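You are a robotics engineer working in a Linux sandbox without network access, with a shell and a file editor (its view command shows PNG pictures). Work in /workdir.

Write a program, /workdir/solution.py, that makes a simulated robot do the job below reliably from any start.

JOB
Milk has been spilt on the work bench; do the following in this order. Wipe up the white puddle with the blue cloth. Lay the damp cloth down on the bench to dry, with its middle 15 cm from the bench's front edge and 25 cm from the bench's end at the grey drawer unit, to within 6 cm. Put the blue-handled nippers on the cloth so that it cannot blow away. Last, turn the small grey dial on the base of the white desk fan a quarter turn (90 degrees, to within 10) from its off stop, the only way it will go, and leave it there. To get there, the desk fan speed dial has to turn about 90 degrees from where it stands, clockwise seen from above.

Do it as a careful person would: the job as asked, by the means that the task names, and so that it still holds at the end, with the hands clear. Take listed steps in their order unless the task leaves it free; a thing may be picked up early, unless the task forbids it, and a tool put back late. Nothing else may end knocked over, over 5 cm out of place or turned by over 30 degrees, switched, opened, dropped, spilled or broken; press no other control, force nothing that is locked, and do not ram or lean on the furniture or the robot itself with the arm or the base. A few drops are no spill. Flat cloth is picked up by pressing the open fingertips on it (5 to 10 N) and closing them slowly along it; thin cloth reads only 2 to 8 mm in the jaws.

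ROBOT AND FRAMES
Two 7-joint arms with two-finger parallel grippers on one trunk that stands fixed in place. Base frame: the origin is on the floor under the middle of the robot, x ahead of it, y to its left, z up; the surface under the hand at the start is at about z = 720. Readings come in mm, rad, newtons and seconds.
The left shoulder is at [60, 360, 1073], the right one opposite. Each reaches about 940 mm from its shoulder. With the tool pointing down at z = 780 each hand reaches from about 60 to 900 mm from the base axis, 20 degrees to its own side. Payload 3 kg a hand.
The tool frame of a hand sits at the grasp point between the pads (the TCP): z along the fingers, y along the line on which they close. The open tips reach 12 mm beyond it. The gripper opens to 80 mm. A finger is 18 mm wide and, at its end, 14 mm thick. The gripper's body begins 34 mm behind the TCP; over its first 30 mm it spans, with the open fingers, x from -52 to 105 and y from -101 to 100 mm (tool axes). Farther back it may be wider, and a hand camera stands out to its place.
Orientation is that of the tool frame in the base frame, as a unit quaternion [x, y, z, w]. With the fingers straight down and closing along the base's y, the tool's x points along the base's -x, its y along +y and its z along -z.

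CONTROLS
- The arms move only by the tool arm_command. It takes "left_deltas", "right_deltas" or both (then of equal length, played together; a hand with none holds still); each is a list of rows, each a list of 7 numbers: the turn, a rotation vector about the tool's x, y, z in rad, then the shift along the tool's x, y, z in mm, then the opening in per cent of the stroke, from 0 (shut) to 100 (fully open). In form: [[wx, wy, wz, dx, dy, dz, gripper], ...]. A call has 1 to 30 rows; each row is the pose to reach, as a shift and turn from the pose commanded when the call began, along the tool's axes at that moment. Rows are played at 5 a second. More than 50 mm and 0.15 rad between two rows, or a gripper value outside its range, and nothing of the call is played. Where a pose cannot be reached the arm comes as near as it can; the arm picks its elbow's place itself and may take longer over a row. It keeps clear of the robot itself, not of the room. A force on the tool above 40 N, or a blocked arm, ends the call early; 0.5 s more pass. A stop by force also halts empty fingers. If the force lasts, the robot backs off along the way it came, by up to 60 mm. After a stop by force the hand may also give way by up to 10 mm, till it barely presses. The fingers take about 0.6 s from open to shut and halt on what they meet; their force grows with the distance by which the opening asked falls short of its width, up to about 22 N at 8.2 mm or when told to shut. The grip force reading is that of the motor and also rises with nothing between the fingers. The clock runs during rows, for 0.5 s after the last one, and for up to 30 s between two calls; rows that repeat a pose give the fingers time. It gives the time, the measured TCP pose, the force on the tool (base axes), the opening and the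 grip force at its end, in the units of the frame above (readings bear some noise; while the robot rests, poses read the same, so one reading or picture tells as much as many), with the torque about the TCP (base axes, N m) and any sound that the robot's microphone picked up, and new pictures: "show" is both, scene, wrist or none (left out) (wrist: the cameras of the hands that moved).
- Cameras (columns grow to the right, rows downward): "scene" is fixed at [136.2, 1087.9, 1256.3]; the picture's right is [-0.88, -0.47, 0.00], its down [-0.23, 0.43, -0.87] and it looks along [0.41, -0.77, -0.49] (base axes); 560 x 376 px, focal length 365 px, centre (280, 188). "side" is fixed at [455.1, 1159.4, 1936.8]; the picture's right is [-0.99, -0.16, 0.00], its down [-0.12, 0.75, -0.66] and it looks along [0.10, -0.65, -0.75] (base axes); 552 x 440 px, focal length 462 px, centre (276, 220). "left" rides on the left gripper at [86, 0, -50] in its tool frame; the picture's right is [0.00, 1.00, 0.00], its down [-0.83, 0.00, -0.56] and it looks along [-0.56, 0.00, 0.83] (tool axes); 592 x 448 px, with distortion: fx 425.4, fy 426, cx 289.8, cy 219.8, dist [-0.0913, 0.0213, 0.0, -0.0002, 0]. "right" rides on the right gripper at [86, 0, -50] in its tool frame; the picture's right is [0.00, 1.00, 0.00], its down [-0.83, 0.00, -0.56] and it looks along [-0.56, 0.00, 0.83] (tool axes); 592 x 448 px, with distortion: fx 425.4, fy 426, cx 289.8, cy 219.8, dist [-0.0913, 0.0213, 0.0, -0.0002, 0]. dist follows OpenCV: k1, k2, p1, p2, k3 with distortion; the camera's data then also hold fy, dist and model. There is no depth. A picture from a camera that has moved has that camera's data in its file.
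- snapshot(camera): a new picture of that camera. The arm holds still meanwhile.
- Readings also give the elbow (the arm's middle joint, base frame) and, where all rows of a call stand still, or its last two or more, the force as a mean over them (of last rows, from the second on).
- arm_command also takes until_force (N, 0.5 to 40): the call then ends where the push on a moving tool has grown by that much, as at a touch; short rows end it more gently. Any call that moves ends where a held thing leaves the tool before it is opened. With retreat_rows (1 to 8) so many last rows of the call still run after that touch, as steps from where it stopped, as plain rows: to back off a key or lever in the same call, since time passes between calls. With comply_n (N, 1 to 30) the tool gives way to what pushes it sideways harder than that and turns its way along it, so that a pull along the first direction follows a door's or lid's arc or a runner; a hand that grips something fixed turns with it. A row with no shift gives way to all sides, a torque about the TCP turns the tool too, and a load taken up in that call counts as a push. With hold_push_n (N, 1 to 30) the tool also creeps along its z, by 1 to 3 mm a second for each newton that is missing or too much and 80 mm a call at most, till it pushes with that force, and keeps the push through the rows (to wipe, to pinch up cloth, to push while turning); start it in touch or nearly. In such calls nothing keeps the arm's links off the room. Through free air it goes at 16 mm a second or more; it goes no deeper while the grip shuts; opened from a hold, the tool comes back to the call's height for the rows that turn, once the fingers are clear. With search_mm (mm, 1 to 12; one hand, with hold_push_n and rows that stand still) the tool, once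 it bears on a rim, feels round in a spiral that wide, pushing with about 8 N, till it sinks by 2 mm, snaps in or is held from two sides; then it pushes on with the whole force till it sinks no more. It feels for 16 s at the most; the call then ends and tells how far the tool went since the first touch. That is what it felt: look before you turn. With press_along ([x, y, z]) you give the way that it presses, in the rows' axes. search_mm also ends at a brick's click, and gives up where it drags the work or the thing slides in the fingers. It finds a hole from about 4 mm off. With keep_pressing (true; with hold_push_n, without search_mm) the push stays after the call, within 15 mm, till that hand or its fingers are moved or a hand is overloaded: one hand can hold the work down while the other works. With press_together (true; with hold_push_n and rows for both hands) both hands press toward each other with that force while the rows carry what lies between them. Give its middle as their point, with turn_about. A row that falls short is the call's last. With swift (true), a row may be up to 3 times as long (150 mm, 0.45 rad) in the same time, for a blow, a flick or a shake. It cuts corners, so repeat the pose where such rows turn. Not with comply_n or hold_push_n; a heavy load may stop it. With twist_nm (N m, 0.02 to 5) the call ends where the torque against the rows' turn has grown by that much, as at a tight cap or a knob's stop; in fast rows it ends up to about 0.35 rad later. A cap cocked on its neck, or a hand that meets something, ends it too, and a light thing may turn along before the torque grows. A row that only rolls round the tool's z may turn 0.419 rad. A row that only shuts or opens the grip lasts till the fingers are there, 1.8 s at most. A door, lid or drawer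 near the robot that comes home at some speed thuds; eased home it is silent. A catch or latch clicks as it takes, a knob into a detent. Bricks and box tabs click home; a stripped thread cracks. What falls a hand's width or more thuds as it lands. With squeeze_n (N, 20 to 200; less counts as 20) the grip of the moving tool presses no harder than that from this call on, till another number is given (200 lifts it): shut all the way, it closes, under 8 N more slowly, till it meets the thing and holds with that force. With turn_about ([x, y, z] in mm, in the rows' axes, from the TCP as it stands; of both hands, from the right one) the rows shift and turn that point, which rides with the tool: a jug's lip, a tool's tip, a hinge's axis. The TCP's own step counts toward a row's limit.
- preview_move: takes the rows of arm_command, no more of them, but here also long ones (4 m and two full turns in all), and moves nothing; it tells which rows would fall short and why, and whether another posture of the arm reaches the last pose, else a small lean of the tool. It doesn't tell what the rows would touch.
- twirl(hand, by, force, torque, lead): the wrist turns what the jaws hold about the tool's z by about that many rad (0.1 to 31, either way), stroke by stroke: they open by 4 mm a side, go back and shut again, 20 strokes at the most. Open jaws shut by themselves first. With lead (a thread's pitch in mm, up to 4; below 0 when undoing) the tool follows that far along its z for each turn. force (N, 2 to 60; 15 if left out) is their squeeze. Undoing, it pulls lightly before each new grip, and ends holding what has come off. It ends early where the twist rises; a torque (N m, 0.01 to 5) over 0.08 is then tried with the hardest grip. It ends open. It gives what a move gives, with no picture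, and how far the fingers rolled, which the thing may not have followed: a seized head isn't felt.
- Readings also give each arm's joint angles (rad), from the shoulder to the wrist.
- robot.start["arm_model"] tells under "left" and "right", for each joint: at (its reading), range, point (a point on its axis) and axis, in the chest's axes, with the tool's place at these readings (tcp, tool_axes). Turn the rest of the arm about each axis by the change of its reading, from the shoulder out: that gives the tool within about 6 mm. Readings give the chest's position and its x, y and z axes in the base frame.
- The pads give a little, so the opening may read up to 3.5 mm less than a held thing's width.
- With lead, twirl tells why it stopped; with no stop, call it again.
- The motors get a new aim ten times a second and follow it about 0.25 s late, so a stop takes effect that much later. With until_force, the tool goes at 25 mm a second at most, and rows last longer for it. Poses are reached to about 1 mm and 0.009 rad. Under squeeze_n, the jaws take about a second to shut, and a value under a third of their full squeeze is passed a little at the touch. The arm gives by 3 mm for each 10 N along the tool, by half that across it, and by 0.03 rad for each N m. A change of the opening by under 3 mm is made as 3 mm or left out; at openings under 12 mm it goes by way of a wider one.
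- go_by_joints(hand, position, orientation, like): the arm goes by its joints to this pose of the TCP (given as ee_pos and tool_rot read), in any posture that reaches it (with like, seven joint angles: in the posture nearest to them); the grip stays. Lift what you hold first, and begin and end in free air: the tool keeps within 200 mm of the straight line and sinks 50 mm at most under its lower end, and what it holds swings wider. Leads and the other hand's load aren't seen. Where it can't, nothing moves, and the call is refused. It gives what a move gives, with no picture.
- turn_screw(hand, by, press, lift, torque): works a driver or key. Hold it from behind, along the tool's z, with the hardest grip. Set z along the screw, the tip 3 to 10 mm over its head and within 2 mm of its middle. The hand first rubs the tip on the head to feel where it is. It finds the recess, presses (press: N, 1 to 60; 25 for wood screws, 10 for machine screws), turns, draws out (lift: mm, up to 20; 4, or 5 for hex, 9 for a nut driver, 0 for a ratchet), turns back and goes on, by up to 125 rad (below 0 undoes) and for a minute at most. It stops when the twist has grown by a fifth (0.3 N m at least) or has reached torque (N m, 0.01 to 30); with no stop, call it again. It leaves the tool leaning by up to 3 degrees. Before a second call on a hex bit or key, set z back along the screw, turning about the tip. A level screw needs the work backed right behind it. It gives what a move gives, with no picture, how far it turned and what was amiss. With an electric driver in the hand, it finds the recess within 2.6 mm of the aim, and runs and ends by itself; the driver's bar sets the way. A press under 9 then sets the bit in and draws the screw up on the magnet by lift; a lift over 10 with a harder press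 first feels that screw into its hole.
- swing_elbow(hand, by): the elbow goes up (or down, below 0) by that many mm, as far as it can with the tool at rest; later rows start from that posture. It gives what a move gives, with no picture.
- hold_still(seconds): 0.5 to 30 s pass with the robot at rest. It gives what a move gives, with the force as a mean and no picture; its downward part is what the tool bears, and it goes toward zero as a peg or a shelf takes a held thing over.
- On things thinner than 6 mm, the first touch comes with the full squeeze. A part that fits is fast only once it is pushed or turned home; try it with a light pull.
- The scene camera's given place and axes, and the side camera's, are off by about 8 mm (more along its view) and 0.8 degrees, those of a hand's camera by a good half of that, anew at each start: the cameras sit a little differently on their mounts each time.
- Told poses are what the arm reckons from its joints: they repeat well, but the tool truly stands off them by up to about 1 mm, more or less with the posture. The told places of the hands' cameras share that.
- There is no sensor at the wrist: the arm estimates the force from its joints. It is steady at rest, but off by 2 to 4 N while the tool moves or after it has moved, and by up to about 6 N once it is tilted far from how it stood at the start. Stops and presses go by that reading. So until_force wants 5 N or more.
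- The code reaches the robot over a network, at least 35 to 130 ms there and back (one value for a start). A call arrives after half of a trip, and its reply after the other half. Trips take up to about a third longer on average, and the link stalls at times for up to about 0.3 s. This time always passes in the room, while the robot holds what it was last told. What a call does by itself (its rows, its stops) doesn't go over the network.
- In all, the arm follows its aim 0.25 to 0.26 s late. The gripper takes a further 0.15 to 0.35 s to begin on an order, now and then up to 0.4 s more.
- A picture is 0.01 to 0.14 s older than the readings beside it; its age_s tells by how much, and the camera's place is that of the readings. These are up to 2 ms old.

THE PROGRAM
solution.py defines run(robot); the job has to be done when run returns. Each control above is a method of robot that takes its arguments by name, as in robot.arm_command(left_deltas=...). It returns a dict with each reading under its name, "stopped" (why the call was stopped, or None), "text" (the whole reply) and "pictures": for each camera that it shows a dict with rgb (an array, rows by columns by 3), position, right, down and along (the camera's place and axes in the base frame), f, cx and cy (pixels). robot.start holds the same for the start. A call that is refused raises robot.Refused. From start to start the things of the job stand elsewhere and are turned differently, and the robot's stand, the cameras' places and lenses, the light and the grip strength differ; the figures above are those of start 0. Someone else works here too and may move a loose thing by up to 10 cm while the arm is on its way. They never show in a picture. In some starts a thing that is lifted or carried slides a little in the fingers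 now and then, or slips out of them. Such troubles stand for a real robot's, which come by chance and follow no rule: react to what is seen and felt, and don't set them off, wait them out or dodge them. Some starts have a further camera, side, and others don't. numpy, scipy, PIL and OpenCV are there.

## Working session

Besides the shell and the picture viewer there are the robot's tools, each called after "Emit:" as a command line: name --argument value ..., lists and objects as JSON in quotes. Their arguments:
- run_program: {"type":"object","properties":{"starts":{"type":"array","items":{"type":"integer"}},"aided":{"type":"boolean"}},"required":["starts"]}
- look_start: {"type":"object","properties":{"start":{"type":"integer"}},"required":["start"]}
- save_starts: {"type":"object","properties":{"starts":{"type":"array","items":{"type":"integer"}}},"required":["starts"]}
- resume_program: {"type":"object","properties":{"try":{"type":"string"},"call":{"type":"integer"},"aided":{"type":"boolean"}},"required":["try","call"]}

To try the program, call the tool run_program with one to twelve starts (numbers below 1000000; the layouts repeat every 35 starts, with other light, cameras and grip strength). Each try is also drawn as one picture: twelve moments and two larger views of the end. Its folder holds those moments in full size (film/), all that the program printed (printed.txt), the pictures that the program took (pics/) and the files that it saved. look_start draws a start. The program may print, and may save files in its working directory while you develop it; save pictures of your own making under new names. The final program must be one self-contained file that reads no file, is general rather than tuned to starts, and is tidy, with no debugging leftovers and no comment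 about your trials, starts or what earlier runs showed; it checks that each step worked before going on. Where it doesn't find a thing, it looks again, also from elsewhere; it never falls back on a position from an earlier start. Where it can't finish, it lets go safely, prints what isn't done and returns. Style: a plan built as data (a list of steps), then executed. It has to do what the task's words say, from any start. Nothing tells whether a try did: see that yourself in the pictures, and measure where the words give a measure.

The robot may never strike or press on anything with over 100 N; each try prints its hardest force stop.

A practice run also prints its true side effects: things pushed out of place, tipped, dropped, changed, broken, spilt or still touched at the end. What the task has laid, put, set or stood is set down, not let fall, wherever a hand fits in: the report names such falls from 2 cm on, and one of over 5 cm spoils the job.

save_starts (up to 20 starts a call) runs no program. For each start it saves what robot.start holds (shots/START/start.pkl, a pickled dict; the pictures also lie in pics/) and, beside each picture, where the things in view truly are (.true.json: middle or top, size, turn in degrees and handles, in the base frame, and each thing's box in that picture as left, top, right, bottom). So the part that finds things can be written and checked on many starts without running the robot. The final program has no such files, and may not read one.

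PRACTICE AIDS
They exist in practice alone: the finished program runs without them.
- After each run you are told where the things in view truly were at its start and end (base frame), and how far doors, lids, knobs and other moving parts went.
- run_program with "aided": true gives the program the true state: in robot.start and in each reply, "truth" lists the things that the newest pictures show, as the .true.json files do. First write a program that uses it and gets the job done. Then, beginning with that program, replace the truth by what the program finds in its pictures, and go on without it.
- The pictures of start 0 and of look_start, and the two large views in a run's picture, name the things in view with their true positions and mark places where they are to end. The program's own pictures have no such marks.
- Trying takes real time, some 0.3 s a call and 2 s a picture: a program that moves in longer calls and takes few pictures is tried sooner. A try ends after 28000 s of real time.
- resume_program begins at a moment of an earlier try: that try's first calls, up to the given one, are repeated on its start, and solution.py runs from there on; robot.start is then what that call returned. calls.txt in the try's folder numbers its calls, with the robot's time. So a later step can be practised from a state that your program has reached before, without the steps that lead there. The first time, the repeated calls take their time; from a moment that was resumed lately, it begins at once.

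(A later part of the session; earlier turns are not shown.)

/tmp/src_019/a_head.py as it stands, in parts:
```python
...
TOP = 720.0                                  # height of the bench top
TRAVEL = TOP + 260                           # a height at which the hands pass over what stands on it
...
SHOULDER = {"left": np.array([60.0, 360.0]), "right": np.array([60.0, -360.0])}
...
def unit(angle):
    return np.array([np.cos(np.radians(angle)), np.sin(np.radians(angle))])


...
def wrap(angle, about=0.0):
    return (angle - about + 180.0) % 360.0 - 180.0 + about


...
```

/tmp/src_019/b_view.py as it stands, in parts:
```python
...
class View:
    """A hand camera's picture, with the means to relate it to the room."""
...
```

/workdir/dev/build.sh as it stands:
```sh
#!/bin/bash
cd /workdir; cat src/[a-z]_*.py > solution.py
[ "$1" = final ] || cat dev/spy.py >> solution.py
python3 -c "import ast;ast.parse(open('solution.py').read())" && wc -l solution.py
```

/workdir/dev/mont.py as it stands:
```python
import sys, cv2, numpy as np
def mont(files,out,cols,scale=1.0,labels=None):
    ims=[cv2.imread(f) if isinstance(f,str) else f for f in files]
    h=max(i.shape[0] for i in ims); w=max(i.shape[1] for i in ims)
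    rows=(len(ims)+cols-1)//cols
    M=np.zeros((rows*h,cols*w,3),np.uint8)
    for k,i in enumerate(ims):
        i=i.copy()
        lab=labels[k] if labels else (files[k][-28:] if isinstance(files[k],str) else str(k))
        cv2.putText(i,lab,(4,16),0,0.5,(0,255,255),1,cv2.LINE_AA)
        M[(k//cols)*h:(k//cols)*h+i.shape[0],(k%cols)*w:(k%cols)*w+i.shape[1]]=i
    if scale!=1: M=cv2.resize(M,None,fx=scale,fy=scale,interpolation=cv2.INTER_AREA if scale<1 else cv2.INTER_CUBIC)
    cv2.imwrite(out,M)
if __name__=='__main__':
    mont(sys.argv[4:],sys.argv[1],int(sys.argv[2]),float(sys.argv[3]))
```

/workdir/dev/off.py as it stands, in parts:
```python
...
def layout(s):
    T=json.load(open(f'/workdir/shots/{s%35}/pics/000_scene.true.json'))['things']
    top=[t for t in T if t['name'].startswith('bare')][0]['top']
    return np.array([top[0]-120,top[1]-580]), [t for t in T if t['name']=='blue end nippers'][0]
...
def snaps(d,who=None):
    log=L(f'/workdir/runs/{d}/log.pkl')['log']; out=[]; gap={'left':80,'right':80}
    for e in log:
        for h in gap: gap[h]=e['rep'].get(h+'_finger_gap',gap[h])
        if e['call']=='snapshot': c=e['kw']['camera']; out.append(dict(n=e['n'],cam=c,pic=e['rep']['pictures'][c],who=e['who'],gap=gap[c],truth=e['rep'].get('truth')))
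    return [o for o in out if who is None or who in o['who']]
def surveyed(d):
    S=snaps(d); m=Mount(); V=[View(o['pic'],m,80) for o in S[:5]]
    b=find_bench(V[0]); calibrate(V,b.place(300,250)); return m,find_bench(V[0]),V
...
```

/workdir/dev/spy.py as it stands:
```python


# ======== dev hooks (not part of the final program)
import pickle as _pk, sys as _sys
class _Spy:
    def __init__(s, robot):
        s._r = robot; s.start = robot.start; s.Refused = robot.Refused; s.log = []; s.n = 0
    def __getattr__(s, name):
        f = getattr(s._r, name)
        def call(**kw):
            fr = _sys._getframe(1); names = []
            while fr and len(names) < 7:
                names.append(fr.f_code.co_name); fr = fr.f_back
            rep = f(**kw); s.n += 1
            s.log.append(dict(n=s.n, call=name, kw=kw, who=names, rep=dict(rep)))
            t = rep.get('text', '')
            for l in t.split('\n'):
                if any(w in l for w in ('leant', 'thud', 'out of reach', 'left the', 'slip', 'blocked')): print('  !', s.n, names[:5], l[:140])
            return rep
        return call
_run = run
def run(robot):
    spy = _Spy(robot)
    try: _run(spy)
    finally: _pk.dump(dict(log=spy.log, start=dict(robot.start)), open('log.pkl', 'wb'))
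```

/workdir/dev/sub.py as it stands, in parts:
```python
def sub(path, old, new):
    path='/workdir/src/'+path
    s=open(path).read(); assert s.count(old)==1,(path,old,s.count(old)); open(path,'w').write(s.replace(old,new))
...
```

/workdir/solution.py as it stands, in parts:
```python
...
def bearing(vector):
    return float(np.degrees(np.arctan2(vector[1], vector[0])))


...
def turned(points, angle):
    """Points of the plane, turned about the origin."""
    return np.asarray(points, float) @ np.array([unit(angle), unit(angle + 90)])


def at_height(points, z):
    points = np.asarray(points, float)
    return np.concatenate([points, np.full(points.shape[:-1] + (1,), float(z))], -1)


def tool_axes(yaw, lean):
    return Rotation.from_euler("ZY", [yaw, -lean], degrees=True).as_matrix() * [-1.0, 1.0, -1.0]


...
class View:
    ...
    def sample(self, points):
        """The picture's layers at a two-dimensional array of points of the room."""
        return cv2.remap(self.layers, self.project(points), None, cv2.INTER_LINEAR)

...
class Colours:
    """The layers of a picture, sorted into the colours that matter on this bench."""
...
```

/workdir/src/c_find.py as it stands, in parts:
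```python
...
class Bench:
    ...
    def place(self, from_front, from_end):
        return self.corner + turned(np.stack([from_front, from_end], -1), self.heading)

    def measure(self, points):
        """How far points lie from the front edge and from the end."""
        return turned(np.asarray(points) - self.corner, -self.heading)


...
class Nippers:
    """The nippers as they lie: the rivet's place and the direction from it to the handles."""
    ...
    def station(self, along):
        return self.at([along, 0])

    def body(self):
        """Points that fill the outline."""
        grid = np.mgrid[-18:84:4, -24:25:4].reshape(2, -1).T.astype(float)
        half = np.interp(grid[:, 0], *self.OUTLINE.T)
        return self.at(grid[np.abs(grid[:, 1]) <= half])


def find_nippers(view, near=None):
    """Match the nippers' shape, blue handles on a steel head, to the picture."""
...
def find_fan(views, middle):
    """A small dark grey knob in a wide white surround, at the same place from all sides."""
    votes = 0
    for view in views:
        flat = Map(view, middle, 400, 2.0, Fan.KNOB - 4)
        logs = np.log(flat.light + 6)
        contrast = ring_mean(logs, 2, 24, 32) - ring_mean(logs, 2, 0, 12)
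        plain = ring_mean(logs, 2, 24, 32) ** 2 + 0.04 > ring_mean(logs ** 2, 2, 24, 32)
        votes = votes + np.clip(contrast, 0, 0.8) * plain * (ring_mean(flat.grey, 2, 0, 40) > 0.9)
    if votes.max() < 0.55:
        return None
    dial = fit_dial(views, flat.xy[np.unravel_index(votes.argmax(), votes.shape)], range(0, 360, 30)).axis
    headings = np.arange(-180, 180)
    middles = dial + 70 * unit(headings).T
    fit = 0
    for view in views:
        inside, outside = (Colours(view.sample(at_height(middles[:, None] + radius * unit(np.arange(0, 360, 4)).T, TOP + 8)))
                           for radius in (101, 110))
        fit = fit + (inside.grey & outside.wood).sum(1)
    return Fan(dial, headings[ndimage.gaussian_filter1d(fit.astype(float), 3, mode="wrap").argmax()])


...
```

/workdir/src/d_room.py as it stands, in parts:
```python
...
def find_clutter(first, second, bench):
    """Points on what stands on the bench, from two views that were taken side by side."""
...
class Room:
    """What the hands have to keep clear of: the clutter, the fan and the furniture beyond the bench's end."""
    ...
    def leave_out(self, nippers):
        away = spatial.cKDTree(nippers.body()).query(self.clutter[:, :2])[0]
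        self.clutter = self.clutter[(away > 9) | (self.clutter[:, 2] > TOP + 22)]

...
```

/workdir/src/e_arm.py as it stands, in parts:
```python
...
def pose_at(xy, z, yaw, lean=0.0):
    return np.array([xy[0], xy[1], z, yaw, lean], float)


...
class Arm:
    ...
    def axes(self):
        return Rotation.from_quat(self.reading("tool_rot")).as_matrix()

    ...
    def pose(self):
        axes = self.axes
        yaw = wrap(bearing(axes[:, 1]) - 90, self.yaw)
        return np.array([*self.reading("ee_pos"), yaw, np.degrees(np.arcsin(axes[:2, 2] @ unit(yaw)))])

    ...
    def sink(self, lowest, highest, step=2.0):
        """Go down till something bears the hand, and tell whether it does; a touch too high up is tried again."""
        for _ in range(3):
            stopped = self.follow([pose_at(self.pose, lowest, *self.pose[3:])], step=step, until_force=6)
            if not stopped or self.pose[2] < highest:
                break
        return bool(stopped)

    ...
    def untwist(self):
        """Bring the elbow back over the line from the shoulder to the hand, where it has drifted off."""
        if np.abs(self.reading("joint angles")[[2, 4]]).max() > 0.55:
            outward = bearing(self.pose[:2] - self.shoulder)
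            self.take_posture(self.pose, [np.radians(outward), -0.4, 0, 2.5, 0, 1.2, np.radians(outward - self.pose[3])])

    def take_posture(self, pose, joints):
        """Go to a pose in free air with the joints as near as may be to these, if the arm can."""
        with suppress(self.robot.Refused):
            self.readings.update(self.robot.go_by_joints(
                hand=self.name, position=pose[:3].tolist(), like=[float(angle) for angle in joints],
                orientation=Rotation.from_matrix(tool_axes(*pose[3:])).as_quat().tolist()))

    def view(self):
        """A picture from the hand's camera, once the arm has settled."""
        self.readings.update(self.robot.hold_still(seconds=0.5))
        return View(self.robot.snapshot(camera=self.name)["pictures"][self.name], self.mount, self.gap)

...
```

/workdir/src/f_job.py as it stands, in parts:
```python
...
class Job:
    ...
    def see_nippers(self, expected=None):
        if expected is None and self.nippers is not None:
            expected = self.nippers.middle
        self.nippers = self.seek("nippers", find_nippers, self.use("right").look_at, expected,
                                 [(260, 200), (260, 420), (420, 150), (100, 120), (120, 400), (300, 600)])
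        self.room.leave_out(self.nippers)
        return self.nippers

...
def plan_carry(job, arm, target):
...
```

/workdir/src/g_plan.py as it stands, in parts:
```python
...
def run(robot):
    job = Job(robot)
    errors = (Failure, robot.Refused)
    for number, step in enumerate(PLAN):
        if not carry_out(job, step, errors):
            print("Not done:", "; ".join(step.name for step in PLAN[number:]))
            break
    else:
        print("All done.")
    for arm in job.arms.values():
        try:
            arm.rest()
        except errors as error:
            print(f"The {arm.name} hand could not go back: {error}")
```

```bash
cd /workdir && cat > /tmp/g.py <<'E'
exec(open('/workdir/dev/off.py').read())
import types,time
from multiprocessing import Pool
d=sys.argv[1]
m,b,V=surveyed(d); S=snaps(d); fan=find_fan(V[1:],b.place(450,250)); corner,_=layout(int(d.split('start')[1])); off=corner-[255,-450]
job=types.SimpleNamespace(bench=b,fan=fan,room=Room(find_clutter(*V[-2:],b),b,fan))
n0=next(n for n in (find_nippers(View(o['pic'],m,80)) for o in S if 'see_nippers' in o['who']) if n and n.whole); job.room.leave_out(n0)
arm=Arm.__new__(Arm); arm.name='right'; arm.shoulder=SHOULDER['right']; arm.reaches=lambda p:True; arm.way_over=lambda p:[pose_at((450,-300),1060,*p[3:]),pose_at(p,TRAVEL,*p[3:]),p]
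map_room=lambda *a:None; room_views=lambda *a:None
tree=spatial.cKDTree(job.room.clutter[:,:2]); rng=np.random.default_rng(1); cases=[]
while len(cases)<int(sys.argv[2]):
    c,t=layout(rng.integers(35)); mid=np.array(t['centre'][:2])-c+corner+rng.uniform(40,100)*unit(rng.uniform(0,360)); h=t['yaw']-7+rng.uniform(-20,20)
    n=Nippers(mid-32*unit(h),h)
    if tree.query(n.body())[0].min()>5 and b.measure(n.body()).min()>5: cases.append(n)
def one(n):
    job.nippers=n
    try: g,r=plan_carry(job,arm,b.place(150,250)); return (g.hold.spot,g.pose[4],r[0][2]-g.pose[2],abs(wrap(g.held.heading-n.heading)))
    except Failure: return None
if __name__=='__main__':
    with Pool(2) as P: R=P.map(one,cases)
    im=np.full((900,900,3),255,np.uint8); px=lambda p:(int(900-(p[1]-off[1]+560)*1.2),int(900-(p[0]-off[0]-240)*1.2))
    for p in job.room.clutter: cv2.circle(im,px(p),2,(int(max(200-2*(p[2]-TOP),0)),)*3,-1)
    for p in job.room.fixed: cv2.circle(im,px(p),1,(255,200,150),-1)
    for n,r in zip(cases,R):
        col=(0,0,255) if r is None else (0,140,255) if r[2]>50 else (255,0,0) if r[0][1]==0 else (0,170,0)
        cv2.line(im,px(n.station(-18)),px(n.station(82)),col,2 if col[2] else 1); cv2.circle(im,px(n.station(-10)),4,col,-1)
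    cv2.imwrite('/tmp/a.png',im)
    print(len(R),'none',sum(r is None for r in R),'high',sum(r is not None and r[2]>50 for r in R),'two',sum(r is not None and r[0][1]==0 for r in R))
    for n,r in zip(cases,R):
        if r is None or r[2]>50: print((n.middle-off).round(),round(n.heading),r)
E
time python3 /tmp/g.py 021_start143 300
```

```text
300 none 1 high 2 two 27
[ 684. -232.] 152 None
[ 662. -216.] 150 ((52, 0), np.float64(20.0), np.float64(80.0), 35.0)
[ 769. -353.] -94 ((52, 0), np.float64(20.0), np.float64(80.0), 35.0)
real	0m49.590s
user	1m29.572s
sys	0m0.823s
```

View /tmp/a.png

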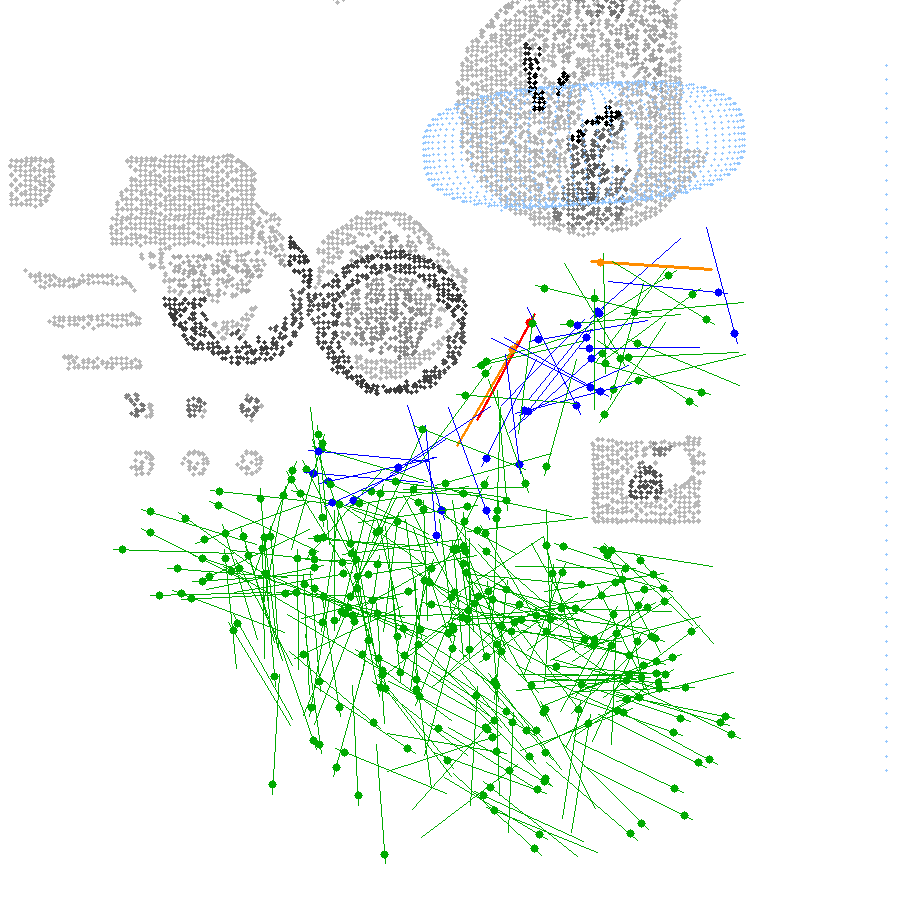

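```bash
cd /workdir && dev/build.sh final; awk 'length>120{print FNR": "$0}' solution.py; sed -n '/^# -* what is known/,/^# -* the cloth/p;/^# -* the nippers/,/^def cloth_lane/p;/^# -* the dial/,/^def plan_reach/p' solution.py
```

```text
1234 solution.py
363:     HANDLE = np.array([[20, 10.5], [28, 14.3], [35, 17], [43, 19], [50, 20.5], [58, 21], [65, 21], [72, 20.7], [79, 20]])
440:         return np.column_stack([self.dial + turned(np.column_stack([35 + 50 * depth, side]), self.heading), TOP + 265 + up])
465:         inside, outside = (Colours(view.sample(at_height(middles[:, None] + radius * unit(np.arange(0, 360, 4)).T, TOP + 8)))
573:             error = np.r_[(pose[:3] - points[7]) / 1000, Rotation.from_matrix(tool_axes(*pose[3:]) @ axes[7:]).as_rotvec()]
574:             rates = np.vstack([np.cross(axes[:7], points[7] - points[:7]).T / 1000, axes[:7].T]) * (np.arange(7) < moving)
767:             self.take_posture(self.pose, [np.radians(outward), -0.4, 0, 2.5, 0, 1.2, np.radians(outward - self.pose[3])])
# ---------------------------------------------------------------- what is known

class Job:
    """The two arms, and the latest sighting of each thing."""

    def __init__(self, robot):
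        readings = dict(robot.start)
        self.arms = {name: Arm(robot, readings, name) for name in ("left", "right")}
        self.busy = None
        self.bench = self.fan = self.room = self.puddle = self.cloth = self.nippers = None
        self.dial_turned, self.dial_gripped = None, False

    def use(self, name):
        """One arm works at a time; the other waits out of its way."""
        if self.busy != name:
            self.arms["left" if name == "right" else "right"].rest()
            self.busy = name
        return self.arms[name]

    def look_at(self, spot):
        def effort(name):
            return norm(spot - SHOULDER[name]) - 200 * (name == self.busy)
        return self.use(min(self.arms, key=effort)).look_at(spot)

    def seek(self, what, find, look, expected, lookouts):
        """Look where a thing is expected, then along the bench, till it is seen whole."""
        for spot in [expected] * (expected is not None) + [self.bench.place(*place) for place in lookouts]:
            for _ in range(2):
                found = find(look(spot))
                if found is None:
                    break
                if found.whole:
                    return found
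                spot = found.middle
        raise Failure(f"cannot find the {what}")

    def see_cloth(self, expected=None):
        if expected is None and self.cloth is not None:
            expected = self.cloth.middle
        self.cloth = self.seek("cloth", find_cloth, self.look_at, expected,
                               [(250, 650), (200, 450), (200, 200), (250, 900)])
        return self.cloth

    def see_puddle(self):
        def largest(view):
            return next(iter(find_milk(view, self.bench, 1500)), None)
        self.puddle = self.seek("puddle", largest, self.look_at, None, [(180, 450), (180, 200), (180, 700), (180, 900)])

    def see_nippers(self, expected=None):
        if expected is None and self.nippers is not None:
            expected = self.nippers.middle
        self.nippers = self.seek("nippers", find_nippers, self.use("right").look_at, expected,
                                 [(260, 200), (260, 420), (420, 150), (100, 120), (120, 400), (300, 600)])
        self.room.leave_out(self.nippers)
        return self.nippers

    def see_fan(self, views):
        lookouts = [(420, 100), (420, 350), (380, 550)]
        while (fan := find_fan(views, self.bench.place(450, 250))) is None:
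            if not lookouts:
                raise Failure("cannot find the fan")
            views = [*views, self.use("right").look_at(self.bench.place(*lookouts.pop(0)))]
        if self.fan is None or norm(fan.dial - self.fan.dial) > 8:
            self.fan = fan

    def drying_place(self):
        return self.bench.place(*DRYING_PLACE)


def room_views(job):
    """Views of the bench's end from the left, from the right, and two side by side from the front."""
    arm, bench = job.use("right"), job.bench
    return [arm.view_from(bench.place(*place), height, bench.heading + yaw, pitch) for place, height, yaw, pitch in
            [((300, 430), 330, -55, 35), ((190, -10), 330, 45, 38), ((250, 250), 420, 0, 30), ((170, 250), 420, 0, 30)]]


def map_room(job, views):
    job.see_fan(views)
    job.room = Room(find_clutter(*views[-2:], job.bench), job.bench, job.fan)


def survey(job):
    """Find the bench's corner, tune the right hand's camera on the wood, and map what stands on the bench."""
    for spot in ((400, -350), (330, -480), (400, -200), (500, -450)):
        overview = job.use("right").view_from(spot, 530, 0, 0)
        job.bench = find_bench(overview)
        if job.bench:
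            break
    else:
        raise Failure("cannot find the bench's corner")
    views = room_views(job)
    calibrate([overview, *views], job.bench.place(300, 250))
    job.bench = find_bench(overview) or job.bench
    map_room(job, views)
    job.see_puddle()
    job.see_cloth()


def is_surveyed(job):
    return job.cloth is not None


# ---------------------------------------------------------------- the cloth
# ---------------------------------------------------------------- the nippers

Hold = namedtuple("Hold", "spot slant width skews drawback")
Grasp = namedtuple("Grasp", "hold pose opening held")

SKEWS = (0, 12, -12, 24, -24, 35, -35)
HOLDS = [                                    # taken by one handle, the nippers keep still while the fingers close
    Hold((52, 20.5), 5, 9, SKEWS[:3], 0),
    Hold((52, -20.5), -5, 9, SKEWS[:3], 0),
    Hold((38, 0), 0, 46, SKEWS, 14),
    Hold((25, 0), 0, 38, SKEWS, 17),
    Hold((52, 0), 0, 50, SKEWS, 20),
    Hold((-8, 0), 0, 28, SKEWS, 34),
]
HOVER = 80.0
EMPTY = 3.0                                  # the fingers' gap when they hold nothing
LOW_CARRIES = ((10, 28), (10, 40), (4, 28), (4, 40))             # room to spare, and height over the bench
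HIGH_CARRIES = ((4, 80),)


def grasps(job, arm, target):
    """The ways to take the nippers from above that leave the hand clear of everything, best first."""
    nippers, ranked = job.nippers, []
    for hold in HOLDS:
        spot = nippers.at(hold.spot)
        for skew, flip, lean in product(hold.skews, (0, 180), (0, -20, 20)):
            heading, slant = nippers.heading + skew, np.radians(abs(skew))
            yaw = arm.yaw_for(heading + hold.slant + flip, [spot, target])
            twist = max(abs(yaw - bearing(place - arm.shoulder) - WRIST_MIDDLE[arm.name]) for place in (spot, target))
            opening = min(80.0, hold.width / np.cos(slant) + 18 * np.tan(slant) + 19)
            pose = pose_at(spot, TOP + TIP + 2.5 + abs(lean) / 8, yaw, lean)
            room = job.room.clearance([pose], hand_shape(opening))
            if room > 4 and twist < 160 and job.bench.measure(spot).min() > 5:
                cost = hold.drawback + 0.5 * abs(skew) + abs(lean) + twist / 20 - 2 * min(room, 14)
                ranked.append((cost, Grasp(hold, pose, opening, Nippers(spot - turned(hold.spot, heading), heading))))
    return [grasp for _, grasp in sorted(ranked, key=lambda entry: entry[0])]


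def carry_route(job, grasp, target, carries):
    """The lowest and shortest clear way from a grasp to over a target, as poses; None if there is none."""
    start = grasp.pose[:2]
    end = target + start - grasp.held.middle
    shape, load = hand_shape(grasp.opening), grasp.held.body() - start
    detours = [(start + end) / 2] + [start + far * unit(angle) for far in (50, 110) for angle in range(0, 360, 30)]
    detours.sort(key=lambda spot: norm(spot - start) + norm(spot - end))
    for margin, lift in carries:
        in_the_way = spatial.cKDTree(job.room.taller_than(lift - 8)[:, :2])
        for detour in detours:
            route = [pose_at(spot, grasp.pose[2] + lift, *grasp.pose[3:]) for spot in (start, detour, end)]
            path = between(route, 12, 90)
            if in_the_way.query([pose[:2] + load for pose in path])[0].min() > margin \
                    and all(job.room.clearance([pose], shape) > margin for pose in route[:1] + path):
                return route
    return None


def plan_carry(job, arm, target):
    for carries, grasp in product((LOW_CARRIES, HIGH_CARRIES), grasps(job, arm, target)[:30]):
        route = carry_route(job, grasp, target, carries)
        approach = arm.way_over(grasp.pose)
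        if route and job.room.clearance(between(approach[:2], 25, 90), hand_shape(80)) > 4 \
                and arm.reaches([*approach, *route, raised(route[-1], grasp.pose[2] - route[-1][2])]):
            return grasp, route
    map_room(job, room_views(job))
    raise Failure("no clear way to take the nippers")


def move_nippers(job, target):
    """Take the nippers from above, carry them low, and set them down with their middle on a target."""
    arm = job.use("right")
    grasp, route = plan_carry(job, arm, target)
    arm.opening = grasp.opening
    arm.go(*arm.way_over(raised(grasp.pose, HOVER)))
    view = arm.view()
    in_sight = view.colours_at(job.nippers.body(), TOP + 7).seen.mean() > 0.7
    seen = find_nippers(view, job.nippers.middle) if in_sight else job.nippers
    if seen is None or norm(seen.middle - job.nippers.middle) > 8 or abs(wrap(seen.heading - job.nippers.heading)) > 8:
        raise Failure("the nippers have moved")
    yaw = grasp.pose[3] + wrap(seen.heading - job.nippers.heading)
    arm.go(pose_at(seen.at(grasp.hold.spot), grasp.pose[2] + 16, yaw, grasp.pose[4]), step=15)
    if arm.sink(grasp.pose[2], grasp.pose[2] + 5):
        if arm.pose[2] > grasp.pose[2] + 5:
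            raise Failure("the fingers did not get down beside the nippers")
        arm.go(raised(arm.pose, 2))
    arm.set_opening(0, pace=grasp.opening / 6, wait=4)
    try:
        if arm.gap < EMPTY:
            raise Failure("the fingers missed the nippers")
        arm.go(route[0], step=10)
        arm.go(*route[1:], raised(route[-1], grasp.pose[2] + 22 - route[-1][2]), step=15)
    finally:
        set_down(arm, grasp)
        job.nippers = Nippers(grasp.held.rivet + (arm.pose - grasp.pose)[:2], grasp.held.heading)
    arm.withdraw()


def set_down(arm, grasp):
    """Lower what the fingers still hold till it rests, then let go of it slowly."""
    if arm.gap > EMPTY:
        if arm.sink(grasp.pose[2] - 3, grasp.pose[2] + 10):
            arm.follow([raised(arm.pose, 1.5)])
        arm.set_opening(min(arm.gap + 30, grasp.opening), pace=3.1)


def cloth_lane(job):
# ---------------------------------------------------------------- the dial

DIAL_LEAN = 46.0       # lets the hand pass under the cage with its camera off the bench
DIAL_OPENING = 56.0
DIAL_STEPS = np.arange(0, 121, 30)    # where the mark may be, from the direction of the stem
STROKE = 31.0          # how far the hand can turn under the cage
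WAY_OUT = ((4, 4, DIAL_LEAN), (55, 14, 41), (110, 60, 38), (200, 160, 42))    # back from the dial, up, lean


def dial_pose(fan, yaw, back=4.0, up=0.0, lean=DIAL_LEAN):
    return pose_at(fan.dial - back * unit(yaw), Fan.KNOB + 3 + up, yaw, lean)


def dial_is_turned(job):
    """Look at the dial's mark from two sides; at the off stop it points to the fan's stem."""
    arm, fan = job.use("right"), job.fan
    views = [arm.view_from(fan.dial - far * unit(fan.heading + yaw), height, fan.heading + yaw, pitch)
             for far, height, yaw, pitch in ((215, 210, 25, 48), (215, 230, 0, 45))]
    first, second = (fit_dial([view], fan.dial, fan.heading - DIAL_STEPS) for view in views)
    if first.likeness + second.likeness < 0.9 or norm(first.axis - second.axis) > 8 \
            or abs(wrap(first.mark - second.mark)) > 6:
        map_room(job, room_views(job))
        raise Failure("the dial is not seen where it was")
    fan.dial, mark = (first.axis + second.axis) / 2, (first.mark + wrap(second.mark, first.mark)) / 2
    if not job.dial_gripped and abs(wrap(mark - fan.heading)) < 15:
        fan.heading = mark
    job.dial_turned = wrap(fan.heading - mark, DIAL_TURN)
    print(f"The dial stands at {job.dial_turned:.0f} degrees.")
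    return abs(job.dial_turned - DIAL_TURN) < 5


def plan_reach(job, arm):
```

```bash
cd /workdir && python3 dev/trace.py 022_start167 0 999 | grep "sink<move\|set_opening<move" ; python3 dev/trace.py 022_start166 0 999 | grep "sink<move\|set_opening<move"; cat > /tmp/e.py <<'E'
exec(open('/workdir/dev/sub.py').read())
sub('c_find.py','''    HANDLE = np.array([[20, 10.5], [28, 14.3], [35, 17], [43, 19], [50, 20.5], [58, 21], [65, 21], [72, 20.7], [79, 20]])
''','''    HANDLE = np.column_stack([[20, 28, 35, 43, 50, 58, 65, 72, 79], [10.5, 14.3, 17, 19, 20.5, 21, 21, 20.7, 20]])
''')
sub('c_find.py','''        return np.column_stack([self.dial + turned(np.column_stack([35 + 50 * depth, side]), self.heading), TOP + 265 + up])
''','''        spots = self.dial + turned(np.column_stack([35 + 50 * depth, side]), self.heading)
        return np.column_stack([spots, TOP + 265 + up])
''')
sub('c_find.py','''    middles = dial + 70 * unit(headings).T
''','''    middles = dial + 70 * unit(headings).T
    rims = [at_height(middles[:, None] + radius * unit(np.arange(0, 360, 4)).T, TOP + 8) for radius in (101, 110)]
''')
sub('c_find.py','''        inside, outside = (Colours(view.sample(at_height(middles[:, None] + radius * unit(np.arange(0, 360, 4)).T, TOP + 8)))
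                           for radius in (101, 110))
''','''        inside, outside = (Colours(view.sample(rim)) for rim in rims)
''')
sub('d_room.py','''            error = np.r_[(pose[:3] - points[7]) / 1000, Rotation.from_matrix(tool_axes(*pose[3:]) @ axes[7:]).as_rotvec()]
            rates = np.vstack([np.cross(axes[:7], points[7] - points[:7]).T / 1000, axes[:7].T]) * (np.arange(7) < moving)
''','''            turn = Rotation.from_matrix(tool_axes(*pose[3:]) @ axes[7:]).as_rotvec()
            error = np.r_[(pose[:3] - points[7]) / 1000, turn]
            rates = np.vstack([np.cross(axes[:7], points[7] - points[:7]).T / 1000, axes[:7].T])
            rates[:, moving:] = 0
''')
sub('e_arm.py','''            outward = bearing(self.pose[:2] - self.shoulder)
            self.take_posture(self.pose, [np.radians(outward), -0.4, 0, 2.5, 0, 1.2, np.radians(outward - self.pose[3])])
''','''            outward = np.radians(bearing(self.pose[:2] - self.shoulder))
            self.take_posture(self.pose, [outward, -0.4, 0, 2.5, 0, 1.2, outward - np.radians(self.pose[3])])
''')
sub('f_job.py','''    def see_nippers(self, expected=None):
        if expected is None and self.nippers is not None:
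            expected = self.nippers.middle
''','''    def see_nippers(self):
        expected = self.nippers.middle if self.nippers else None
''')
sub('f_job.py','''    if arm.sink(grasp.pose[2], grasp.pose[2] + 5):
        if arm.pose[2] > grasp.pose[2] + 5:
''','''    if arm.sink(grasp.pose[2], grasp.pose[2] + 6):
        if arm.pose[2] > grasp.pose[2] + 6:
''')
sub('g_plan.py','''    errors = (Failure, robot.Refused)
''','''    errors = (Failure, robot.Refused, ValueError, cv2.error)
''')
sub('f_job.py','''DIAL_STEPS = np.arange(0, 121, 30)    # where the mark may be, from the direction of the stem
STROKE = 31.0          # how far the hand can turn under the cage
''','''DIAL_STEPS = np.arange(0, 121, 30)           # where the mark may be, from the direction of the stem
STROKE = 31.0                                # how far the hand can turn under the cage
''')
sub('f_job.py','''DIAL_LEAN = 46.0       # lets''','''DIAL_LEAN = 46.0                             # lets''')
sub('f_job.py','''Hold = namedtuple("Hold", "spot slant width skews drawback")
''','''Hold = namedtuple("Hold", "spot slant width skews drawback")     # spot and slant are in the nippers' own frame
''')
E
python3 /tmp/e.py; dev/build.sh final; awk 'length>120{print FNR": "$0}' solution.py; grep -n -i "debug\|pickle\|open(\|trial\|truth" solution.py; md5sum solution.py
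```

```text
33 49s r ar [373, -113, 742] 46/-0 g28 [0.6, 0.4, 0.0, 2.7, -0.2, 0.1, 0.0] sink<move_nippers<move_nippers stopped in row
34 50s r ar [373, -112, 742] 46/0 g28 [0.6, 0.4, 0.0, 2.7, -0.2, 0.1, 0.0] sink<move_nippers<move_nippers stopped in row
35 52s r ar [373, -113, 742] 46/0 g28 [0.6, 0.4, 0.0, 2.7, -0.2, 0.1, 0.0] sink<move_nippers<move_nippers stopped in row
46 65s r ar [386, -126, 735] 46/0 g28 [0.5, 0.5, 0.0, 2.6, -0.3, 0.1, 0.0] sink<move_nippers<move_nippers 
47 68s r ar [386, -126, 735] 46/0 g9 [0.5, 0.5, 0.0, 2.6, -0.3, 0.1, 0.0] set_opening<move_nippers<move_nippers 
160 244s r ar [538, -202, 735] 46/0 g28 [0.4, 0.6, -0.1, 2.3, 0.2, 0.3, -0.6] sink<move_nippers<move_nippers 
161 247s r ar [538, -202, 735] 46/0 g9 [0.4, 0.6, -0.1, 2.3, 0.2, 0.3, -0.6] set_opening<move_nippers<move_nippers 
179 271s r ar [421, -181, 736] 47/-0 g28 [0.6, 0.4, -0.0, 2.6, 0.3, 0.1, -0.5] sink<move_nippers<move_nippers 
180 274s r ar [421, -181, 736] 47/-0 g9 [0.6, 0.4, -0.0, 2.6, 0.3, 0.1, -0.6] set_opening<move_nippers<move_nippers 
42 58s r ar [568, -212, 734] 19/-0 g28 [0.2, 0.6, 0.0, 2.2, -0.1, 0.3, 0.0] sink<move_nippers<move_nippers 
43 61s r ar [568, -212, 734] 19/-0 g9 [0.2, 0.6, 0.0, 2.2, -0.1, 0.3, 0.0] set_opening<move_nippers<move_nippers 
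151 222s r ar [603, -205, 735] 19/0 g28 [0.3, 0.7, -0.0, 2.1, 0.0, 0.4, -0.1] sink<move_nippers<move_nippers 
152 225s r ar [604, -206, 735] 19/0 g9 [0.3, 0.7, -0.0, 2.1, 0.1, 0.4, -0.1] set_opening<move_nippers<move_nippers 
170 246s r ar [513, -192, 736] 20/0 g28 [0.4, 0.5, -0.0, 2.4, 0.1, 0.2, -0.0] sink<move_nippers<move_nippers 
171 250s r ar [514, -192, 736] 20/-0 g9 [0.4, 0.5, -0.0, 2.4, 0.1, 0.2, -0.0] set_opening<move_nippers<move_nippers 
1236 solution.py
627654e43b466da88ed694ad7bfc99e6  solution.py
```

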